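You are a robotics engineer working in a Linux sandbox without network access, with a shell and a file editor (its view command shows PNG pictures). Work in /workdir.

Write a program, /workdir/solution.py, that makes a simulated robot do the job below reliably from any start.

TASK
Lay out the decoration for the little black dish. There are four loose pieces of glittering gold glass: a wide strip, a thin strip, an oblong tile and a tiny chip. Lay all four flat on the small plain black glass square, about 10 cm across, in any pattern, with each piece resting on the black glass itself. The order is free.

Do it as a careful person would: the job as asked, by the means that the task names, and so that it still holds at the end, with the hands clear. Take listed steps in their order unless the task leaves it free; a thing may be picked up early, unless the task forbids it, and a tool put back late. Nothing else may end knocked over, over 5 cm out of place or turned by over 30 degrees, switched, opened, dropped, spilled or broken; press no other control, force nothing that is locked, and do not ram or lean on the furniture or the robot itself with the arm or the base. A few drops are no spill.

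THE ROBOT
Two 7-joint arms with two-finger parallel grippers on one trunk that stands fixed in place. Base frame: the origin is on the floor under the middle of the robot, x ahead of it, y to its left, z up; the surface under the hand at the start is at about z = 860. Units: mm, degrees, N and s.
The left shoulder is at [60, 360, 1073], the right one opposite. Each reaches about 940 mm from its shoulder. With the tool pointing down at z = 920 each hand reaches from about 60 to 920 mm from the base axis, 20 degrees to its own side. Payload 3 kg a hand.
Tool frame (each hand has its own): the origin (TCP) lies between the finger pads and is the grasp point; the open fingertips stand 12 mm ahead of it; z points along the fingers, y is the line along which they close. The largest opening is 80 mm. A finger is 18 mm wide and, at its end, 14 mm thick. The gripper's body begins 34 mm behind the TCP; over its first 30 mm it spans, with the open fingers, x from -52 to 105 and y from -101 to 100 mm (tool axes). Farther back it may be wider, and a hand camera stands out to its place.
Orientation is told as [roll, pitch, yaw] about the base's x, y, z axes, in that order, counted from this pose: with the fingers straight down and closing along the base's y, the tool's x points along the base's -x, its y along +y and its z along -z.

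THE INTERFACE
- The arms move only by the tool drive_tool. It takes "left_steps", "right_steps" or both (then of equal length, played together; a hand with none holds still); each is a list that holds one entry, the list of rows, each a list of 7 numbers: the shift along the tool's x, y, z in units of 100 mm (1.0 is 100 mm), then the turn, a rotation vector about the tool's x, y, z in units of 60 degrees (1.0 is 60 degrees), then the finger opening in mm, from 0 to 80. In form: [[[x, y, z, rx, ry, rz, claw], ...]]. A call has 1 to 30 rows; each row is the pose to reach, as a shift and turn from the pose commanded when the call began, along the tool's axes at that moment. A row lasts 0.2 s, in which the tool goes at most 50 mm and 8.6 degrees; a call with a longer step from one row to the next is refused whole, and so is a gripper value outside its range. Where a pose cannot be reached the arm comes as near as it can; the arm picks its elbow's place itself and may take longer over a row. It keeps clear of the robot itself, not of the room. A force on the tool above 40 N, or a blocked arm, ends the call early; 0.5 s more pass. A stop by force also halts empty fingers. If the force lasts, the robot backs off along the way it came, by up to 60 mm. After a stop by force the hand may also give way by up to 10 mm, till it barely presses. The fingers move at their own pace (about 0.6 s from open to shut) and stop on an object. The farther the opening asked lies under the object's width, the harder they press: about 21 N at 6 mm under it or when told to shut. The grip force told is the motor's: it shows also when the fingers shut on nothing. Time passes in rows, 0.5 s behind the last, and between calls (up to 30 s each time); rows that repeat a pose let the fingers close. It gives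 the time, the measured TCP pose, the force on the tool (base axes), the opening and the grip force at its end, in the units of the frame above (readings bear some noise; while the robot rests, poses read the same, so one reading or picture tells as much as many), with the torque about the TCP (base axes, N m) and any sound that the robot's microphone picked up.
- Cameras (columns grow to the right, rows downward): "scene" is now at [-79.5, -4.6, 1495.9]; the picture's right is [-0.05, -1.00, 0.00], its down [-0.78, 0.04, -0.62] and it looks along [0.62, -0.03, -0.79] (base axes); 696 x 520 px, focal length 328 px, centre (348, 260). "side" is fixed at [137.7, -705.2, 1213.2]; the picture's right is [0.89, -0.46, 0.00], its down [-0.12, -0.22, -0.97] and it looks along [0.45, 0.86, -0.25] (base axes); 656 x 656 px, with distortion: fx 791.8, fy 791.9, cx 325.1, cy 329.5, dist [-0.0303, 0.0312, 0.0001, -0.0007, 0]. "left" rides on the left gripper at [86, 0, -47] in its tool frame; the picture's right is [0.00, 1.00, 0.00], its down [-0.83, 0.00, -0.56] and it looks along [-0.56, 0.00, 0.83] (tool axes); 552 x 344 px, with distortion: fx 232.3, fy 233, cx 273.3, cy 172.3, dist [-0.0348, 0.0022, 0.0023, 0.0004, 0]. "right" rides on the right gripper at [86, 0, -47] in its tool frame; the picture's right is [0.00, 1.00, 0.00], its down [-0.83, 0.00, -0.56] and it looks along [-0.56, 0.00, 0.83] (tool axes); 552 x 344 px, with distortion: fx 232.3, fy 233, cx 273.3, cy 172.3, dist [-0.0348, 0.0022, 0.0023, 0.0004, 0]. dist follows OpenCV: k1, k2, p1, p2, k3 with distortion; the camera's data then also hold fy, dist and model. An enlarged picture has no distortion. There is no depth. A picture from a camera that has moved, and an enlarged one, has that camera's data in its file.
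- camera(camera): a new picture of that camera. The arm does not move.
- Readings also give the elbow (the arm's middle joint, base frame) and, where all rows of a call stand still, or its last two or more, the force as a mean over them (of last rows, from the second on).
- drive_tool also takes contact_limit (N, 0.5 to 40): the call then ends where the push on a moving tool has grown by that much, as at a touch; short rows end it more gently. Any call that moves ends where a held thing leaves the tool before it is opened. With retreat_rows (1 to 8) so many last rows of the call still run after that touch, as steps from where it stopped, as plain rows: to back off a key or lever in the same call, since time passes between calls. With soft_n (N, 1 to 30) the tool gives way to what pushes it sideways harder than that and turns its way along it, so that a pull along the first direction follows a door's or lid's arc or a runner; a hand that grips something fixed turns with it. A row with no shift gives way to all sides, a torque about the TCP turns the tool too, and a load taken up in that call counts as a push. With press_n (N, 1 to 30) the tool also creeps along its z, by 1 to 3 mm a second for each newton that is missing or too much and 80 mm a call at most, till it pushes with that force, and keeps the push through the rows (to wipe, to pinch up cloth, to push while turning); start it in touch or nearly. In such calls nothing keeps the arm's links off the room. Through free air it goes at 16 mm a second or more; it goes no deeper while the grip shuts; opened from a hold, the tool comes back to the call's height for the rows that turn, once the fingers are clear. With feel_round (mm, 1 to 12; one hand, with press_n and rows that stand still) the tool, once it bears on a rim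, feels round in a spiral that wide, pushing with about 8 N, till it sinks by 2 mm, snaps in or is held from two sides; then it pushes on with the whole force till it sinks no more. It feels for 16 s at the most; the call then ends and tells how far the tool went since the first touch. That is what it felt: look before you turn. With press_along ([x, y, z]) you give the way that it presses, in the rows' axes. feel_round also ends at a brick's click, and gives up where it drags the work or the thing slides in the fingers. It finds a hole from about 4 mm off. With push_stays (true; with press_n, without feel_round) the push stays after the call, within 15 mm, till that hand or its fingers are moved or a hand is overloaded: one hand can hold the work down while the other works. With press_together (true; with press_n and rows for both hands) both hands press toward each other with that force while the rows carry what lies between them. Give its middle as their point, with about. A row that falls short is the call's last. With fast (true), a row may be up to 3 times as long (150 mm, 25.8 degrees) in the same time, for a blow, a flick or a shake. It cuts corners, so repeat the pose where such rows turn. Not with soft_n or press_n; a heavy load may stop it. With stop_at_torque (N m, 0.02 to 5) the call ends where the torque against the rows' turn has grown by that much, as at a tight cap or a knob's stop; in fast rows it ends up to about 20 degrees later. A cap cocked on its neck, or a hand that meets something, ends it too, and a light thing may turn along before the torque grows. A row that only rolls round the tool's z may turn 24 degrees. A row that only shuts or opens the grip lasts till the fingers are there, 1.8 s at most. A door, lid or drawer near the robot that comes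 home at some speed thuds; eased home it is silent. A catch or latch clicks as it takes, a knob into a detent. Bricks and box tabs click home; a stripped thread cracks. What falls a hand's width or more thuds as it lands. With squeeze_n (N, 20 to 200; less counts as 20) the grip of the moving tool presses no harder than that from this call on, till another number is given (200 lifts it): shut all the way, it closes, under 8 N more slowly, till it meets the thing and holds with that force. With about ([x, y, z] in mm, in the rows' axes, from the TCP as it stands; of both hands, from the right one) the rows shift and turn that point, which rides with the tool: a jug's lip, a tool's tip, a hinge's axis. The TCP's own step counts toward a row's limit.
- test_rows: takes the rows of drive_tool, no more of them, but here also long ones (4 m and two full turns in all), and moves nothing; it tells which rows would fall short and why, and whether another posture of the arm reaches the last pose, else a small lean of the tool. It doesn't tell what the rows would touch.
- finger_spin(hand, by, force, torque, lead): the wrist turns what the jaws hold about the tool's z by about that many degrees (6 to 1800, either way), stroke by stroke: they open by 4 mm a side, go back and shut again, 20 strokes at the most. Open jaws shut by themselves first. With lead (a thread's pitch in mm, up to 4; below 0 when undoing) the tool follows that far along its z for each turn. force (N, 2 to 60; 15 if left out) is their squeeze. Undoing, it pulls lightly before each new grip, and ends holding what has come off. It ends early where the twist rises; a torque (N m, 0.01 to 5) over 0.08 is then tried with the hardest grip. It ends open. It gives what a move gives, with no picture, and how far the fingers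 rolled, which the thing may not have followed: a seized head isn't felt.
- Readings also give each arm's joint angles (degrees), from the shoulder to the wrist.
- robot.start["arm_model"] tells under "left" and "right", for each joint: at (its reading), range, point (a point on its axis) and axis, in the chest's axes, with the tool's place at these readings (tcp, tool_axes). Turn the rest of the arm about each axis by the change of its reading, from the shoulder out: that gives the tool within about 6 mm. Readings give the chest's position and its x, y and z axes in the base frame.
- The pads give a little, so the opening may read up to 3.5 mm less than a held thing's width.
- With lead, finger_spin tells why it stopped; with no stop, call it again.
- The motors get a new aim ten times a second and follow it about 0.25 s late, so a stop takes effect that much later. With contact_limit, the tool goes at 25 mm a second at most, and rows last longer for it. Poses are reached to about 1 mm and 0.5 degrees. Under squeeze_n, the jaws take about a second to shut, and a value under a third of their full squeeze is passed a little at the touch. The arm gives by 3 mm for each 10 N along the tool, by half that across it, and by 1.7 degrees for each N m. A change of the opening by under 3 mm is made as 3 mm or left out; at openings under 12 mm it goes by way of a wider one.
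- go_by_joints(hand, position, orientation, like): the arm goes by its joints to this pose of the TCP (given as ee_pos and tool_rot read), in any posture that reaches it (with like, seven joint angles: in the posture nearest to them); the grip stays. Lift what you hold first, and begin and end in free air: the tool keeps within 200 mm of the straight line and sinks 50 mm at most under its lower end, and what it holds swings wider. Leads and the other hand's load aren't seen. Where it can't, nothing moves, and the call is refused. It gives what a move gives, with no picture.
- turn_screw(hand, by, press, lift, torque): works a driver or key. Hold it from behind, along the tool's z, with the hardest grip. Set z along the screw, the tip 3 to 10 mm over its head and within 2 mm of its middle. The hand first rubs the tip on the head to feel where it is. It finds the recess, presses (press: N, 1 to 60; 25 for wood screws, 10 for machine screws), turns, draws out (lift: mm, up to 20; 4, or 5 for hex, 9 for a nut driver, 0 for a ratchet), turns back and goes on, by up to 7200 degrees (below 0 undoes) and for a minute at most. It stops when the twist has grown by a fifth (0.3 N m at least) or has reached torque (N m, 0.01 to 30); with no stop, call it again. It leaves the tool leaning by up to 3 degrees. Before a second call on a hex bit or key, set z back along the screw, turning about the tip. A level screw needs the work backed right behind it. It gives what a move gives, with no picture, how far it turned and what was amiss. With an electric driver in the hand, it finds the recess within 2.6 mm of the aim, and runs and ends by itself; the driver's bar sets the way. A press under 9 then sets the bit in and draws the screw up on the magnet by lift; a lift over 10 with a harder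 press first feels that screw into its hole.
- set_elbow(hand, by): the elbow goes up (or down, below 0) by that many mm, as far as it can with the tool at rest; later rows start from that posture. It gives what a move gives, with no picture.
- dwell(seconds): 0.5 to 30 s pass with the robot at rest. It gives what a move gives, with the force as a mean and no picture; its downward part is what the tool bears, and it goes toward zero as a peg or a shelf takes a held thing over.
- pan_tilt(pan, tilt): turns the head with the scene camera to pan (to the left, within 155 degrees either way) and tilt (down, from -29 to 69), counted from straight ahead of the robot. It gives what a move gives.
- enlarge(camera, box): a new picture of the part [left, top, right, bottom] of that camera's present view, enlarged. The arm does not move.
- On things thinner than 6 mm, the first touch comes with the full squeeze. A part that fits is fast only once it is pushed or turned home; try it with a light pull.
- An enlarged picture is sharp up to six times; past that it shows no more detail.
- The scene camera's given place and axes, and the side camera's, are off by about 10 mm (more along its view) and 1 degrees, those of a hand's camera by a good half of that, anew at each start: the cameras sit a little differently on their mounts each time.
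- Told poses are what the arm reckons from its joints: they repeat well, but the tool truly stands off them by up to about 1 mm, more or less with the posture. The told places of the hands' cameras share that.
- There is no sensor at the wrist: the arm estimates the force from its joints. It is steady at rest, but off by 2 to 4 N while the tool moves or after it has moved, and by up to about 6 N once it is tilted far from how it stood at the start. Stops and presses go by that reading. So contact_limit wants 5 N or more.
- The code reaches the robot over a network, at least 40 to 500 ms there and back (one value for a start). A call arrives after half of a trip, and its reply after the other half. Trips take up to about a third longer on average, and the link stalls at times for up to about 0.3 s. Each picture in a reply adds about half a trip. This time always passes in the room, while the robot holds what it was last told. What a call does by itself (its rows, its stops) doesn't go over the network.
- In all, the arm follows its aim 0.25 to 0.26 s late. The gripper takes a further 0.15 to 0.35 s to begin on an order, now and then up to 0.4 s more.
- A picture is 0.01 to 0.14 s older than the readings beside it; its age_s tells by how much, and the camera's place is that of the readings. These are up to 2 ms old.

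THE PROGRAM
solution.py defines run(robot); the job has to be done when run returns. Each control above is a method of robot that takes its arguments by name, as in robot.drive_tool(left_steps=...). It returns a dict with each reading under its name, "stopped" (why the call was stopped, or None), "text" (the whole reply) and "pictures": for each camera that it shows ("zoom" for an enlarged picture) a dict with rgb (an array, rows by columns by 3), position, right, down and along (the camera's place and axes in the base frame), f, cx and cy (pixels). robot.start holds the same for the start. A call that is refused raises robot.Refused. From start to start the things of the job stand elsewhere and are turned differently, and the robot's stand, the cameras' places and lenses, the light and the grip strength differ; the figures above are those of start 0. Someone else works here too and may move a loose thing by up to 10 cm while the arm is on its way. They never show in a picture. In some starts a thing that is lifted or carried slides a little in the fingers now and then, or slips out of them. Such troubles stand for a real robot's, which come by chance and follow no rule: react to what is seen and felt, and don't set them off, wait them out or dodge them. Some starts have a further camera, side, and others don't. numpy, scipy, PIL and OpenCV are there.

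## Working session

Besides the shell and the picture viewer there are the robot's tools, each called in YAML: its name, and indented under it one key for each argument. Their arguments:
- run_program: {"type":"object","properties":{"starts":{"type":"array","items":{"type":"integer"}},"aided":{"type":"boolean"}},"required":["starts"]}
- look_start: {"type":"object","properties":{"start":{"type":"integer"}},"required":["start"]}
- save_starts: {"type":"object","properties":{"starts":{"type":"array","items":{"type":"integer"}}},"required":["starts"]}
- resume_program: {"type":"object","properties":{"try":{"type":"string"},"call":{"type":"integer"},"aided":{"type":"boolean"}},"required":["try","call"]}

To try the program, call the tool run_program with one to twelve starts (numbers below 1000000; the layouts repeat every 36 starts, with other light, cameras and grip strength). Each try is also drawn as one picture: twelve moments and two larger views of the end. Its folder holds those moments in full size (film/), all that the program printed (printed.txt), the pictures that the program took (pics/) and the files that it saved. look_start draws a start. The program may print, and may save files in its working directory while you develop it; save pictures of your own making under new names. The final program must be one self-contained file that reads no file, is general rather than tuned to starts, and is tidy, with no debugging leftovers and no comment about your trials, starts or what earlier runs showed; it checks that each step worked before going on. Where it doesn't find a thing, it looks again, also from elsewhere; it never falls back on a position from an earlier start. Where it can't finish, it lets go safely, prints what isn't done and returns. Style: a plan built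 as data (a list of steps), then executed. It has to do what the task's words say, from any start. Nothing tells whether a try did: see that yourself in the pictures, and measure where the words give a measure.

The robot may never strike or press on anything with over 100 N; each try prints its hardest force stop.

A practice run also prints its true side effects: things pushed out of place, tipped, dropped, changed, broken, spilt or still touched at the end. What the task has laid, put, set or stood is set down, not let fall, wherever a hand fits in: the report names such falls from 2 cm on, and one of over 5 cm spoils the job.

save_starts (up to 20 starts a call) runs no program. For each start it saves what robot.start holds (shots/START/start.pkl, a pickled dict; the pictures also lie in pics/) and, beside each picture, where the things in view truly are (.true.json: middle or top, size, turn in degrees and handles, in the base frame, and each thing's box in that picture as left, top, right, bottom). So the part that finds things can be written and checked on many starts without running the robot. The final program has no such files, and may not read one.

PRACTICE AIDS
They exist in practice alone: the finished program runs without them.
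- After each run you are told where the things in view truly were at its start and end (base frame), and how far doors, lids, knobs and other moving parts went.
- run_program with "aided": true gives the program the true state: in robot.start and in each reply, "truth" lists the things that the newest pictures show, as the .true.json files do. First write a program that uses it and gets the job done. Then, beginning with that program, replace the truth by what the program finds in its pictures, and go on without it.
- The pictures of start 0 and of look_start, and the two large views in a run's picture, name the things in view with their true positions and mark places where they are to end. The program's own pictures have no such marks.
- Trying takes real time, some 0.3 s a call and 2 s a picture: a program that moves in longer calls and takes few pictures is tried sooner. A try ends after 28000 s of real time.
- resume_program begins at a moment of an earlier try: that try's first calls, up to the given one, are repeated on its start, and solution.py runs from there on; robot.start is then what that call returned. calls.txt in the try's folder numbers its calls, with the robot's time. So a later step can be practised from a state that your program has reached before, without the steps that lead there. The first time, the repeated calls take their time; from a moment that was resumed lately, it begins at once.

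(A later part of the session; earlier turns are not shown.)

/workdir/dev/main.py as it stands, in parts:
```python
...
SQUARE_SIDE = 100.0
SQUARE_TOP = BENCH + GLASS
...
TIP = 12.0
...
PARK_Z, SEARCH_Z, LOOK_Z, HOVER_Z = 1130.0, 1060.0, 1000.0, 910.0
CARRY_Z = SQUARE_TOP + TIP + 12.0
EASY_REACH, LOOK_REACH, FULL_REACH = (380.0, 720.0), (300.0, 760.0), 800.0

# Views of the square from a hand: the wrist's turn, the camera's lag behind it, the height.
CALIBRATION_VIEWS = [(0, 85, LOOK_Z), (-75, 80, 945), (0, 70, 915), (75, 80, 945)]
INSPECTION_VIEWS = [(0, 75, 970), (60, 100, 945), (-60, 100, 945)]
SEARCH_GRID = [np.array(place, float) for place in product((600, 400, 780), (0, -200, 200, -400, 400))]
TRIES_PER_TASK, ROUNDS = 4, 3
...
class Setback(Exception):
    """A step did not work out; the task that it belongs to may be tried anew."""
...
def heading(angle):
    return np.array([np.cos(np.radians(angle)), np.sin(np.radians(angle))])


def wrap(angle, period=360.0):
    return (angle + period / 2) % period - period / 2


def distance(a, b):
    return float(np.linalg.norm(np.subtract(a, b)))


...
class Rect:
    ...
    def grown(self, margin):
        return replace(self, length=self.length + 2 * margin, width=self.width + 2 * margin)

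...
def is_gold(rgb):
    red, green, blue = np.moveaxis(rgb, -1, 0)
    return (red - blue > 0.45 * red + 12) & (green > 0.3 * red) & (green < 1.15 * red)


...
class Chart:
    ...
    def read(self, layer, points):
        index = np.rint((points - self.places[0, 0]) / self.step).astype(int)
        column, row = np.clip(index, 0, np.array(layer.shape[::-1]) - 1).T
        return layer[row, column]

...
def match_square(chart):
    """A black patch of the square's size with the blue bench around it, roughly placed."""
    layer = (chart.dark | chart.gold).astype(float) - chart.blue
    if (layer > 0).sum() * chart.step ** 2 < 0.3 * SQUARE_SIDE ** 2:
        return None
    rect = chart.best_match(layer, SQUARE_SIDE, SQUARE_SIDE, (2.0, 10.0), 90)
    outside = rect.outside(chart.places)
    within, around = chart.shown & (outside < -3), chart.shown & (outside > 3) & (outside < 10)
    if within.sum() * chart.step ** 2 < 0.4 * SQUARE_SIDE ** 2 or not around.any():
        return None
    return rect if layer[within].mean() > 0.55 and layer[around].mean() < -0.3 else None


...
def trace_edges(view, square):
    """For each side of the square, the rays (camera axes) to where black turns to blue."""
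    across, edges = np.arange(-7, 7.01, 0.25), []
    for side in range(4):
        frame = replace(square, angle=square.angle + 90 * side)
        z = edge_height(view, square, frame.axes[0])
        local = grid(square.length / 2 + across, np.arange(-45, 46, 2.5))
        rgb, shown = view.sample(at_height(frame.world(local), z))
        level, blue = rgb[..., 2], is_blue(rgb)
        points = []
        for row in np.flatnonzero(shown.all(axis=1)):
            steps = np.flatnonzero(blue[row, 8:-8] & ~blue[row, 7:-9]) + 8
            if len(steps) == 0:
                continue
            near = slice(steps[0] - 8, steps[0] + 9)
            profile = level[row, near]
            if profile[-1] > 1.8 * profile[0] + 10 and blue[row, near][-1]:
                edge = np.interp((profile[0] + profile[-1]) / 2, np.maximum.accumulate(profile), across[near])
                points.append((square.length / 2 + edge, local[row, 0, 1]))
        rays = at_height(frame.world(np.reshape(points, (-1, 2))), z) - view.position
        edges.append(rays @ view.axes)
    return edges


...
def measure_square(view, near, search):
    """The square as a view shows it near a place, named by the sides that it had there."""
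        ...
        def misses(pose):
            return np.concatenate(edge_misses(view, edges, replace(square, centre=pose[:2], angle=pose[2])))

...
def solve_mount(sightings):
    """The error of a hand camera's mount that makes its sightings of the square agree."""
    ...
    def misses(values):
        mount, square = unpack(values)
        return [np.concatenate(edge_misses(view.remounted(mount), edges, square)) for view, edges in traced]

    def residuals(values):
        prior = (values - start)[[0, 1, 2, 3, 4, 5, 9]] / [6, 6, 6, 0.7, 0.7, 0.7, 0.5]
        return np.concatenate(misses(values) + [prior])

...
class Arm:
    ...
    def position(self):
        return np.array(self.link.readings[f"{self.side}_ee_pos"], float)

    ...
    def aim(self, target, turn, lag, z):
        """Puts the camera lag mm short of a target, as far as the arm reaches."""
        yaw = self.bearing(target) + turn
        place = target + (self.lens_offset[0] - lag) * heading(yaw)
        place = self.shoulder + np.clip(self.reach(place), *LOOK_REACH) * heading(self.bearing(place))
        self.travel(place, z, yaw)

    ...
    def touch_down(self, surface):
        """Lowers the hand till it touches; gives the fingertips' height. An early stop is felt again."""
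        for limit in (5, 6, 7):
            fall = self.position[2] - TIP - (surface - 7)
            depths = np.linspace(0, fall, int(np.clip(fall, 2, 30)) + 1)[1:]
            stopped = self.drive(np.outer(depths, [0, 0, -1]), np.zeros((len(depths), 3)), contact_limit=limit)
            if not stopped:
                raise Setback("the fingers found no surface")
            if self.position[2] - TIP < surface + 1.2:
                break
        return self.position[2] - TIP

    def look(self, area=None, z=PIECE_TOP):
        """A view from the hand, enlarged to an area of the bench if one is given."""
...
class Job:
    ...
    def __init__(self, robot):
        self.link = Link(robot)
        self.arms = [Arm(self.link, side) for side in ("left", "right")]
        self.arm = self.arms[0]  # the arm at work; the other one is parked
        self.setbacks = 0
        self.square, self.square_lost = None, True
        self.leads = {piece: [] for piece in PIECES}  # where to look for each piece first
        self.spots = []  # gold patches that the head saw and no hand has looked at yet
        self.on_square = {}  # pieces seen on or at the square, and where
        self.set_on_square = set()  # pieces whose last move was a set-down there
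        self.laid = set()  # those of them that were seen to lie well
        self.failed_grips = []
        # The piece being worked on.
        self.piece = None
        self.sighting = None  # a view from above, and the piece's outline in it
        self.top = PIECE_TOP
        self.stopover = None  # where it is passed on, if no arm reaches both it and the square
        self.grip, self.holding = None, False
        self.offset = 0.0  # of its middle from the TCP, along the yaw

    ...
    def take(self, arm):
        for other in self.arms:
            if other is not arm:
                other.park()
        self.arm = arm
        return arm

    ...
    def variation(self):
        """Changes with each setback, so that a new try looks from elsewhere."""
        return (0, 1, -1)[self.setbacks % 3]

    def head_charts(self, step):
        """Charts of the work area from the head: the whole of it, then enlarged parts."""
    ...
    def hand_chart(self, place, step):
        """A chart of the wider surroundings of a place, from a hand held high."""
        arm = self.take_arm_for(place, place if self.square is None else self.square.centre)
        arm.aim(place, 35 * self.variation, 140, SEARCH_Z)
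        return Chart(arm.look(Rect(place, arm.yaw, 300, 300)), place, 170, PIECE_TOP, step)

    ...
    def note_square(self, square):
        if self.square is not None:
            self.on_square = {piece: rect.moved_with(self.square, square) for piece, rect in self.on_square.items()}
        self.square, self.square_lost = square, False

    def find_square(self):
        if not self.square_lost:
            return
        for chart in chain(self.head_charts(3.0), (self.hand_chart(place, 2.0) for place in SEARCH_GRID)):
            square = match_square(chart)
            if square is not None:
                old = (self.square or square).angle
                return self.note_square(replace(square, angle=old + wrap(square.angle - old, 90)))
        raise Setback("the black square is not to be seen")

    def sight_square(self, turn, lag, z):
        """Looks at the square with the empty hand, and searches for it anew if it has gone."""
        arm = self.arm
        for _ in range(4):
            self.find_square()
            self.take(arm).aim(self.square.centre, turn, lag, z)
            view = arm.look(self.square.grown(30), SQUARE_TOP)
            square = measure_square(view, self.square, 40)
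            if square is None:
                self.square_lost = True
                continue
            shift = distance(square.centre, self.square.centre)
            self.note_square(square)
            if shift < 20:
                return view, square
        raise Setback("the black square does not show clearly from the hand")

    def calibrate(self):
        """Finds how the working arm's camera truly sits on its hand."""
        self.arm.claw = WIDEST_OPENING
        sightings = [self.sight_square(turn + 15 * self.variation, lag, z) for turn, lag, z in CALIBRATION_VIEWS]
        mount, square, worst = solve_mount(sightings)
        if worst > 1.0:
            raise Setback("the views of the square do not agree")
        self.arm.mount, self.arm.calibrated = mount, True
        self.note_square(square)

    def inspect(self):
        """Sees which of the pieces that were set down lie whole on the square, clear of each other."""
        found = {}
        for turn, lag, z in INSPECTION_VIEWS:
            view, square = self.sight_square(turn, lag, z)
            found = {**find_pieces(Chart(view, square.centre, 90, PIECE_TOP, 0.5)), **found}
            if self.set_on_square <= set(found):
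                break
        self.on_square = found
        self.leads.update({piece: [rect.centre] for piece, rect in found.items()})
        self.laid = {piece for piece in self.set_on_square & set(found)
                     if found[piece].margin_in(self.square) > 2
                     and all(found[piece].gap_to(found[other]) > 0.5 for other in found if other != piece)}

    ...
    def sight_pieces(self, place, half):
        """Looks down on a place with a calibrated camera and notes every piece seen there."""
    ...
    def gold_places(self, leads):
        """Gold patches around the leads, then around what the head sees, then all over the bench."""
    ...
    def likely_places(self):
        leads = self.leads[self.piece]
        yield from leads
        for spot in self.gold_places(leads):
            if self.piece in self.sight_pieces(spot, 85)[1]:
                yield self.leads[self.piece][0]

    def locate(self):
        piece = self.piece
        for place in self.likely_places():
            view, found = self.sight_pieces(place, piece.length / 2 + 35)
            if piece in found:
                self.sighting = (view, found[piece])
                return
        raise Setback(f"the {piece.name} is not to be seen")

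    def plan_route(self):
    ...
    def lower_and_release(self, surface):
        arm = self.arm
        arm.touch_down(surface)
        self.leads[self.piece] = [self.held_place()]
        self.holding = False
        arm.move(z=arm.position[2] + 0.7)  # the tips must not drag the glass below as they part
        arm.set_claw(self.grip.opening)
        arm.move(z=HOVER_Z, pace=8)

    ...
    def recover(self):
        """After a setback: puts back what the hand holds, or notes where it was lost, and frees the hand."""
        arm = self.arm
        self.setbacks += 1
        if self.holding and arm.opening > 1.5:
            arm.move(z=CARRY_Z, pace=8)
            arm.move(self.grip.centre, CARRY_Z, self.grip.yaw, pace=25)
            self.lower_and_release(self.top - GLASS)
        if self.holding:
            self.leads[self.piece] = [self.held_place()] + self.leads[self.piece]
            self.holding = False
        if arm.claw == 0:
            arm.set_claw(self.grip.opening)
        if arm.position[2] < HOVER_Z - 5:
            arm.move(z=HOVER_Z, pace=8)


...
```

```bash
cd /workdir && python3 - <<'E'
s=open('dev/main.py').read()
def rep(a,b,n=1):
    global s
    assert s.count(a)==n,(a,s.count(a))
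    s=s.replace(a,b)
rep("(red - blue > 0.45 * red + 12)","(red - blue > 0.3 * red + 12)")
rep("across, edges = np.arange(-7, 7.01, 0.25), []","across, edges = np.arange(-9, 9.01, 0.25), []")
rep("(outside > 3) & (outside < 10)","(outside > 5) & (outside < 12)")
i=s.index('    def find_square(self)'); j=s.index('    def inspect(self)')
s=s[:i]+'''    def find_square(self):
        """Searches for the square if it is lost: where it last was, from the head, then all over."""
        if not self.square_lost:
            return
        nearby = [] if self.square is None else [self.square.centre]
        for chart in chain((self.hand_chart(place, 2.0) for place in nearby), self.head_charts(3.0),
                           (self.hand_chart(place, 2.0) for place in SEARCH_GRID)):
            square = match_square(chart)
            if square is not None:
                old = (self.square or square).angle
                return self.note_square(replace(square, angle=old + wrap(square.angle - old, 90)))
        raise Setback("the black square is not to be seen")

    def sight_square(self, turn, lag, z):
        """Looks at the square with the empty hand, and searches for it anew if it has gone."""
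        arm = self.arm
        for _ in range(4):
            self.find_square()
            self.take(arm).aim(self.square.centre, turn + 15 * self.variation, lag, z)
            view = arm.look(self.square.grown(30), SQUARE_TOP)
            square = measure_square(view, self.square, 40)
            if square is None:
                self.square_lost = True
                self.misses += 1
                continue
            shift = distance(square.centre, self.square.centre)
            self.note_square(square)
            if shift < 20:
                return view, square
        raise Setback("the black square does not show clearly from the hand")

    def calibrate(self):
        """Finds how the working arm's camera truly sits on its hand, better with each view."""
        arm, sightings = self.arm, []
        for turn, lag, z in CALIBRATION_VIEWS:
            sightings.append(self.sight_square(turn, lag, z))
            mount, square, worst = solve_mount(sightings)
            if worst > 0.8 or (np.abs(mount) > 4 * MOUNT_SPREAD).any():
                arm.mount = np.zeros(6)
                raise Setback("the views of the square do not agree")
            arm.mount = mount
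            self.note_square(square)
        arm.calibrated = True

'''+s[j:]
rep("prior = (values - start)[[0, 1, 2, 3, 4, 5, 9]] / [6, 6, 6, 0.7, 0.7, 0.7, 0.5]\n        return np.concatenate(misses(values) + [prior])",
    "return np.concatenate(misses(values) + [values[:6] / MOUNT_SPREAD, [2 * (values[9] - SQUARE_SIDE)]])")
rep("SEARCH_GRID = [","SEARCH_GRID = [",1)
rep("CARRY_Z = SQUARE_TOP + TIP + 12.0\n","CARRY_Z = SQUARE_TOP + TIP + 12.0\nMOUNT_SPREAD = np.array([6.0, 6.0, 6.0, 0.7, 0.7, 0.7])  # of a hand camera's place and axes\n")
rep("self.setbacks = 0","self.misses = 0  # looks and steps that came to nothing")
rep('''"""Changes with each setback, so that a new try looks from elsewhere."""
        return (0, 1, -1)[self.setbacks % 3]''','''"""Changes with each miss, so that a new try looks from elsewhere."""
        return (0, 1, -1)[self.misses % 3]''')
rep("self.setbacks += 1","self.misses += 1")
rep('''                self.sighting = (view, found[piece])
                return
''','''                self.sighting = (view, found[piece])
                return
            self.misses += 1
''')
rep('''        for spot in self.gold_places(leads):
            if self.piece in self.sight_pieces(spot, 85)[1]:
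                yield self.leads[self.piece][0]
''','''        for spot in self.gold_places(leads):
            if self.piece in self.sight_pieces(spot, 85)[1]:
                yield from self.leads[self.piece] * 2
''')
open('dev/main.py','w').write(s)
E
cat > dev/slides.py <<'E'
import sys,pickle; sys.path.insert(0,'dev')
from main import *
for run in sys.argv[1:]:
    L=pickle.load(open(f'runs/{run}/log.pkl','rb'))['log']
    out=[]; cur=None
    for n,(c,a,r) in enumerate(L,1):
        if c!='drive_tool' or 'truth' not in r: continue
        h='left' if 'left_steps' in a else 'right'
        if a[h+'_steps'][0][-1][-1]>0: cur=None; continue
        p=np.array(r[h+'_ee_pos']); yaw=r[h+'_tool_rot'][2]
        T=[t for t in r['truth'] if 'dichroic' in t['name']]
        if not T: continue
        t=min(T,key=lambda t:distance(t['centre'],p-[0,0,10])) if cur is None else next((t for t in T if t['name']==cur),None)
        if t is None: continue
        if cur is None: out.append(f"\n   {n} {t['name'][:5]}:")
        cur=t['name']; d=np.array(t['centre'])-p
        out.append(f"({d[:2]@heading(yaw):.1f},{d[:2]@heading(yaw+90):.1f},{d[2]:.1f},t{t['tilt']},o{r[h+'_opening']})")
    print(run,' '.join(out))
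E
python3 dev/slides.py 006_start4 006_start9 006_start17 006_start28 006_start29 006_start35; grep -n -B3 "TRUTH black glass sq" runs/006_start29/trace.txt runs/005_start1/printed.txt | cut -c1-170
```

```text
006_start4 
   115 wide : (0.3,0.4,-10.5,t0,o8.4) (-0.1,0.3,-11.0,t0,o8.4) (-0.3,0.1,-10.9,t0,o8.4) (0.1,0.7,-10.8,t0,o8.4) (-0.1,-0.1,-11.5,t0,o8.4) (-0.1,-0.4,-10.5,t0,o8.4) 
   135 small: (20.0,9.5,-11.8,t0,o3.6) (19.8,9.5,-23.2,t0,o3.6) (214.9,-400.0,-21.4,t0,o3.6) (212.7,-399.9,-19.8,t0,o3.6) (212.6,-400.5,-11.5,t0,o3.6) (213.3,-400.7,-11.8,t0,o3.6) 
   155 dichr: (-0.8,0.5,-10.7,t1,o16.4) (-1.0,0.2,-10.4,t1,o16.4) (-0.7,0.8,-10.7,t1,o16.4) (-1.7,0.3,-10.5,t1,o16.4) (-1.5,0.5,-10.3,t1,o16.4) (-1.3,0.6,-10.5,t1,o16.4) 
   175 small: (0.7,-0.4,-10.7,t1,o7.2) (0.6,0.1,-10.9,t1,o7.2) (2.0,1.1,-11.2,t1,o7.2) (2.1,0.6,-10.6,t1,o7.2) (2.6,0.9,-10.3,t1,o7.2) (2.6,0.9,-10.3,t1,o7.2)
006_start9 
   28 wide : (-1.1,-0.9,-10.4,t0,o8.2) (-1.7,-0.5,-10.7,t0,o8.2) (-1.4,-0.2,-10.2,t0,o8.2) (-0.9,-0.0,-11.0,t0,o8.2) (-1.2,0.2,-10.4,t0,o8.2) (-1.3,0.2,-10.4,t0,o8.2) 
   63 small: (18.9,10.0,-11.2,t0,o3.6) (18.7,10.4,-22.7,t0,o3.6) (108.9,111.1,-23.1,t0,o3.6) (-192.7,234.6,-22.9,t0,o3.6) (-197.5,230.5,-18.6,t0,o3.6) (-197.3,230.0,-11.1,t0,o3.6) (-197.3,230.1,-11.5,t0,o3.6) 
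   84 dichr: (-1.9,0.2,-10.4,t1,o16.3) (-2.0,0.4,-10.9,t1,o16.3) (-2.1,0.4,-10.7,t1,o16.3) (-2.1,-0.1,-10.9,t1,o16.3) (-2.2,-0.1,-10.5,t1,o16.3) (-2.1,0.1,-10.6,t1,o16.3) 
   104 small: (0.0,-0.2,-10.4,t0,o6.8) (0.2,-0.8,-10.4,t1,o6.8) (0.1,-0.3,-10.5,t0,o6.8) (0.8,0.0,-10.5,t0,o6.8) (0.6,-0.4,-10.3,t0,o6.8) (0.5,-0.3,-10.4,t1,o6.8)
006_start17 
   28 wide : (-0.9,-0.0,-10.1,t0,o8.4) (-0.8,0.6,-10.2,t0,o8.4) (-0.4,0.6,-11.4,t1,o8.4) (-0.6,0.7,-11.6,t0,o8.4) (-1.1,0.5,-11.2,t0,o8.4) (-0.8,1.1,-11.2,t0,o8.4) (-0.2,0.4,-11.2,t0,o8.4) (-0.5,1.0,-11.4,t1,o8.4) 
   54 small: (19.3,11.2,-11.3,t0,o3.8) (19.3,11.1,-22.8,t0,o3.8) (-55.4,-414.9,-22.6,t0,o3.8) (-54.1,-415.1,-19.1,t0,o3.8) (-53.9,-414.9,-11.2,t0,o3.8) (-57.3,-415.1,-11.8,t0,o3.8) 
   74 dichr: (-1.6,0.0,-10.0,t0,o16.3) (-1.4,-0.2,-10.5,t0,o16.3) (-2.0,-0.7,-10.2,t1,o16.3) (-2.0,-0.4,-11.0,t0,o16.3) (-2.0,-0.2,-10.1,t0,o16.3) (-2.2,-0.2,-10.0,t0,o16.3) 
   94 small: (-0.6,0.6,-10.2,t0,o6.8) (-0.8,0.7,-10.8,t0,o6.8) (0.4,-0.2,-10.1,t0,o6.8) (0.4,-0.2,-11.0,t0,o6.8) (0.1,-0.1,-10.1,t0,o6.8) (0.1,-0.1,-10.1,t1,o6.8)
006_start28 
   32 wide : (0.4,-0.0,-10.2,t0,o8.3) (0.4,-0.1,-10.9,t0,o8.3) (0.6,0.2,-10.8,t0,o8.3) (0.2,0.3,-11.0,t0,o8.3) (-0.0,0.1,-10.4,t0,o8.3) (-0.0,0.1,-10.4,t0,o8.3) 
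   52 small: (18.5,9.3,-11.2,t0,o3.7) (18.8,9.7,-22.7,t0,o3.7) (-169.8,-354.9,-24.2,t0,o3.7) (-171.2,-354.2,-19.6,t0,o3.7) (-171.4,-353.9,-11.3,t0,o3.7) (-171.4,-353.9,-11.3,t0,o3.7) 
   74 dichr: (-2.6,-0.3,-10.3,t0,o16.6) (-2.8,-0.5,-10.5,t0,o16.6) (-2.0,0.3,-10.8,t1,o16.6) (-1.9,-0.1,-10.6,t0,o16.6) (-2.1,-0.0,-10.3,t0,o16.6) (-2.1,-0.0,-10.8,t0,o16.6) 
   94 small: (0.8,-0.0,-10.5,t0,o6.9) (1.3,0.3,-11.3,t1,o6.9) (1.3,0.1,-11.2,t0,o6.9) (1.7,-0.1,-10.5,t1,o6.9) (1.5,-0.5,-10.3,t0,o6.9) (1.5,-0.5,-10.3,t0,o6.9)
006_start29 
   46 wide : (10.1,-0.2,-9.7,t3,o8.3) (10.1,-0.1,-9.5,t3,o8.3) (9.1,-0.4,-10.8,t2,o8.3) (10.0,0.0,-10.5,t2,o8.3) (9.8,-0.5,-11.3,t2,o8.3) (9.6,-0.6,-10.5,t2,o8.3) (9.7,-0.8,-10.5,t2,o8.3) (9.7,-0.7,-10.4,t2,o8.3) 
   68 small: (19.1,9.4,-12.1,t0,o3.5) (19.1,9.7,-22.7,t0,o3.5) (151.9,-226.0,-23.9,t0,o3.5) (153.0,-223.6,-18.8,t0,o3.5) (152.4,-224.1,-12.2,t0,o3.5) (152.8,-224.0,-12.2,t0,o3.5) (153.0,-223.9,-12.2,t0,o3.5) (153.1,-224.3,-12.8,t0,o3.5) 
   90 dichr: (-2.1,-0.6,-11.2,t1,o16.2) (-1.8,0.5,-11.6,t1,o16.2) (-2.3,0.5,-11.6,t1,o16.2) (-2.0,0.6,-11.5,t1,o16.2) (-1.8,0.1,-11.2,t1,o16.2) (-1.8,0.2,-11.2,t1,o16.2) (-1.9,0.2,-11.1,t1,o16.2) (-1.8,0.3,-11.2,t1,o16.2) 
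   112 small: (0.9,-1.1,-12.3,t0,o6.9) (1.0,-0.6,-12.2,t0,o6.9) (-5.0,0.0,-11.6,t0,o6.7) (-5.2,0.3,-11.4,t0,o6.7) (-5.2,-0.2,-11.2,t0,o6.7) (-5.8,-0.1,-11.2,t0,o6.7) (-5.2,0.5,-11.2,t0,o6.7) (-5.1,0.6,-11.2,t0,o6.7)
006_start35 
   85 wide : (3.2,-0.2,-9.2,t3,o8.4) (3.3,-0.3,-8.8,t3,o8.4) (4.1,-0.2,-9.1,t3,o8.4) (4.0,-0.2,-8.7,t3,o8.4) (4.1,-0.2,-9.4,t3,o8.4) (3.9,0.0,-8.8,t3,o8.4) 
   105 small: (19.2,10.5,-11.5,t0,o3.6) (19.7,10.9,-22.4,t0,o3.6) (366.3,16.1,-22.6,t0,o3.6) (364.8,14.1,-19.3,t0,o3.6) (364.7,14.0,-11.4,t0,o3.6) (364.6,13.9,-12.4,t0,o3.6) 
   126 dichr: (0.9,0.1,-10.0,t0,o16.4) (-2.7,0.4,-10.1,t1,o16.4) (-3.0,0.7,-11.0,t1,o16.2) (-3.2,0.5,-10.6,t1,o16.2) (-3.9,0.8,-10.2,t0,o16.2) (-3.7,0.7,-10.3,t0,o16.2) 
   146 small: (-0.2,-0.6,-10.0,t0,o6.8) (-0.4,0.3,-10.7,t0,o6.8) (-0.3,0.0,-11.0,t1,o6.8) (-0.4,0.5,-10.8,t0,o6.8) (-0.8,0.2,-10.1,t0,o6.8) (-0.2,-0.4,-10.6,t0,o6.8)
runs/006_start29/trace.txt-1-      TRUTH wide dichroic glass strip ([466.0, -169.0, 863.0], -54.0, 4)
runs/006_start29/trace.txt:2:      TRUTH black glass square ([540.0, 87.0, 861.0], 0.0, 0)
--
runs/006_start29/trace.txt-23-  12 enlarge {'camera': 'right', 'box': [92, 0, 426, 263]}
runs/006_start29/trace.txt-24-    > measure_square R([533.7  83.6],0.5)
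runs/006_start29/trace.txt-25-  13 t=25.6 right [546.4, 94.4, 914.8] [0.0, -0.2, 43.4] op=79.9 F=[0.6, -1.9, -0.1]   | 
runs/006_start29/trace.txt:26:      TRUTH black glass square ([492.0, 62.0, 861.0], -1.0, 0)
--
runs/006_start29/trace.txt-202-  119 t=228.3 right [515.6, 65.2, 876.2] [0.1, 0.3, 89.2] op=6.7 F=[0.4, 0.2, 0.7] TOUCH stopped in row 4 (right hand): fel | 
runs/006_start29/trace.txt-203-  120 t=229.6 right [515.7, 65.1, 876.2] [0.1, 0.3, 89.2] op=6.7 F=[0.4, 0.1, 0.5]   | 
runs/006_start29/trace.txt-204-  121 t=231.5 right [515.7, 65.1, 876.2] [0.1, 0.3, 89.2] op=17.6 F=[0.5, 0.0, 0.2]   | 
runs/006_start29/trace.txt:205:      TRUTH black glass square ([494.0, 62.0, 861.0], -1.0, 0)
--
runs/005_start1/printed.txt-15-  12 enlarge {'camera': 'left', 'box': [121, 0, 451, 250]}
runs/005_start1/printed.txt-16-    > measure_square R([304.  -4.],41.9)
runs/005_start1/printed.txt-17-  13 t=22.5 left [312.8, -17.0, 914.8] [-0.2, 0.2, -56.2] op=79.9 F=[0.6, 1.3, -1.1]  
runs/005_start1/printed.txt:18:      TRUTH black glass square ([309.0, -75.0, 861.0], 41.0, 0)
```

```bash
cd /workdir && python3 - <<'E'
s=open('dev/main.py').read()
def rep(a,b,n=1):
    global s
    assert s.count(a)==n,(a,s.count(a))
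    s=s.replace(a,b)
rep("< surface + 1.2:","< surface + 1.8:")
rep("arm.position[2] + 0.7)","arm.position[2] + 1.2)")
open('dev/main.py','w').write(s)
E
cat dev/main.py dev/recorder.py > solution.py
```

```text
(no output)
```

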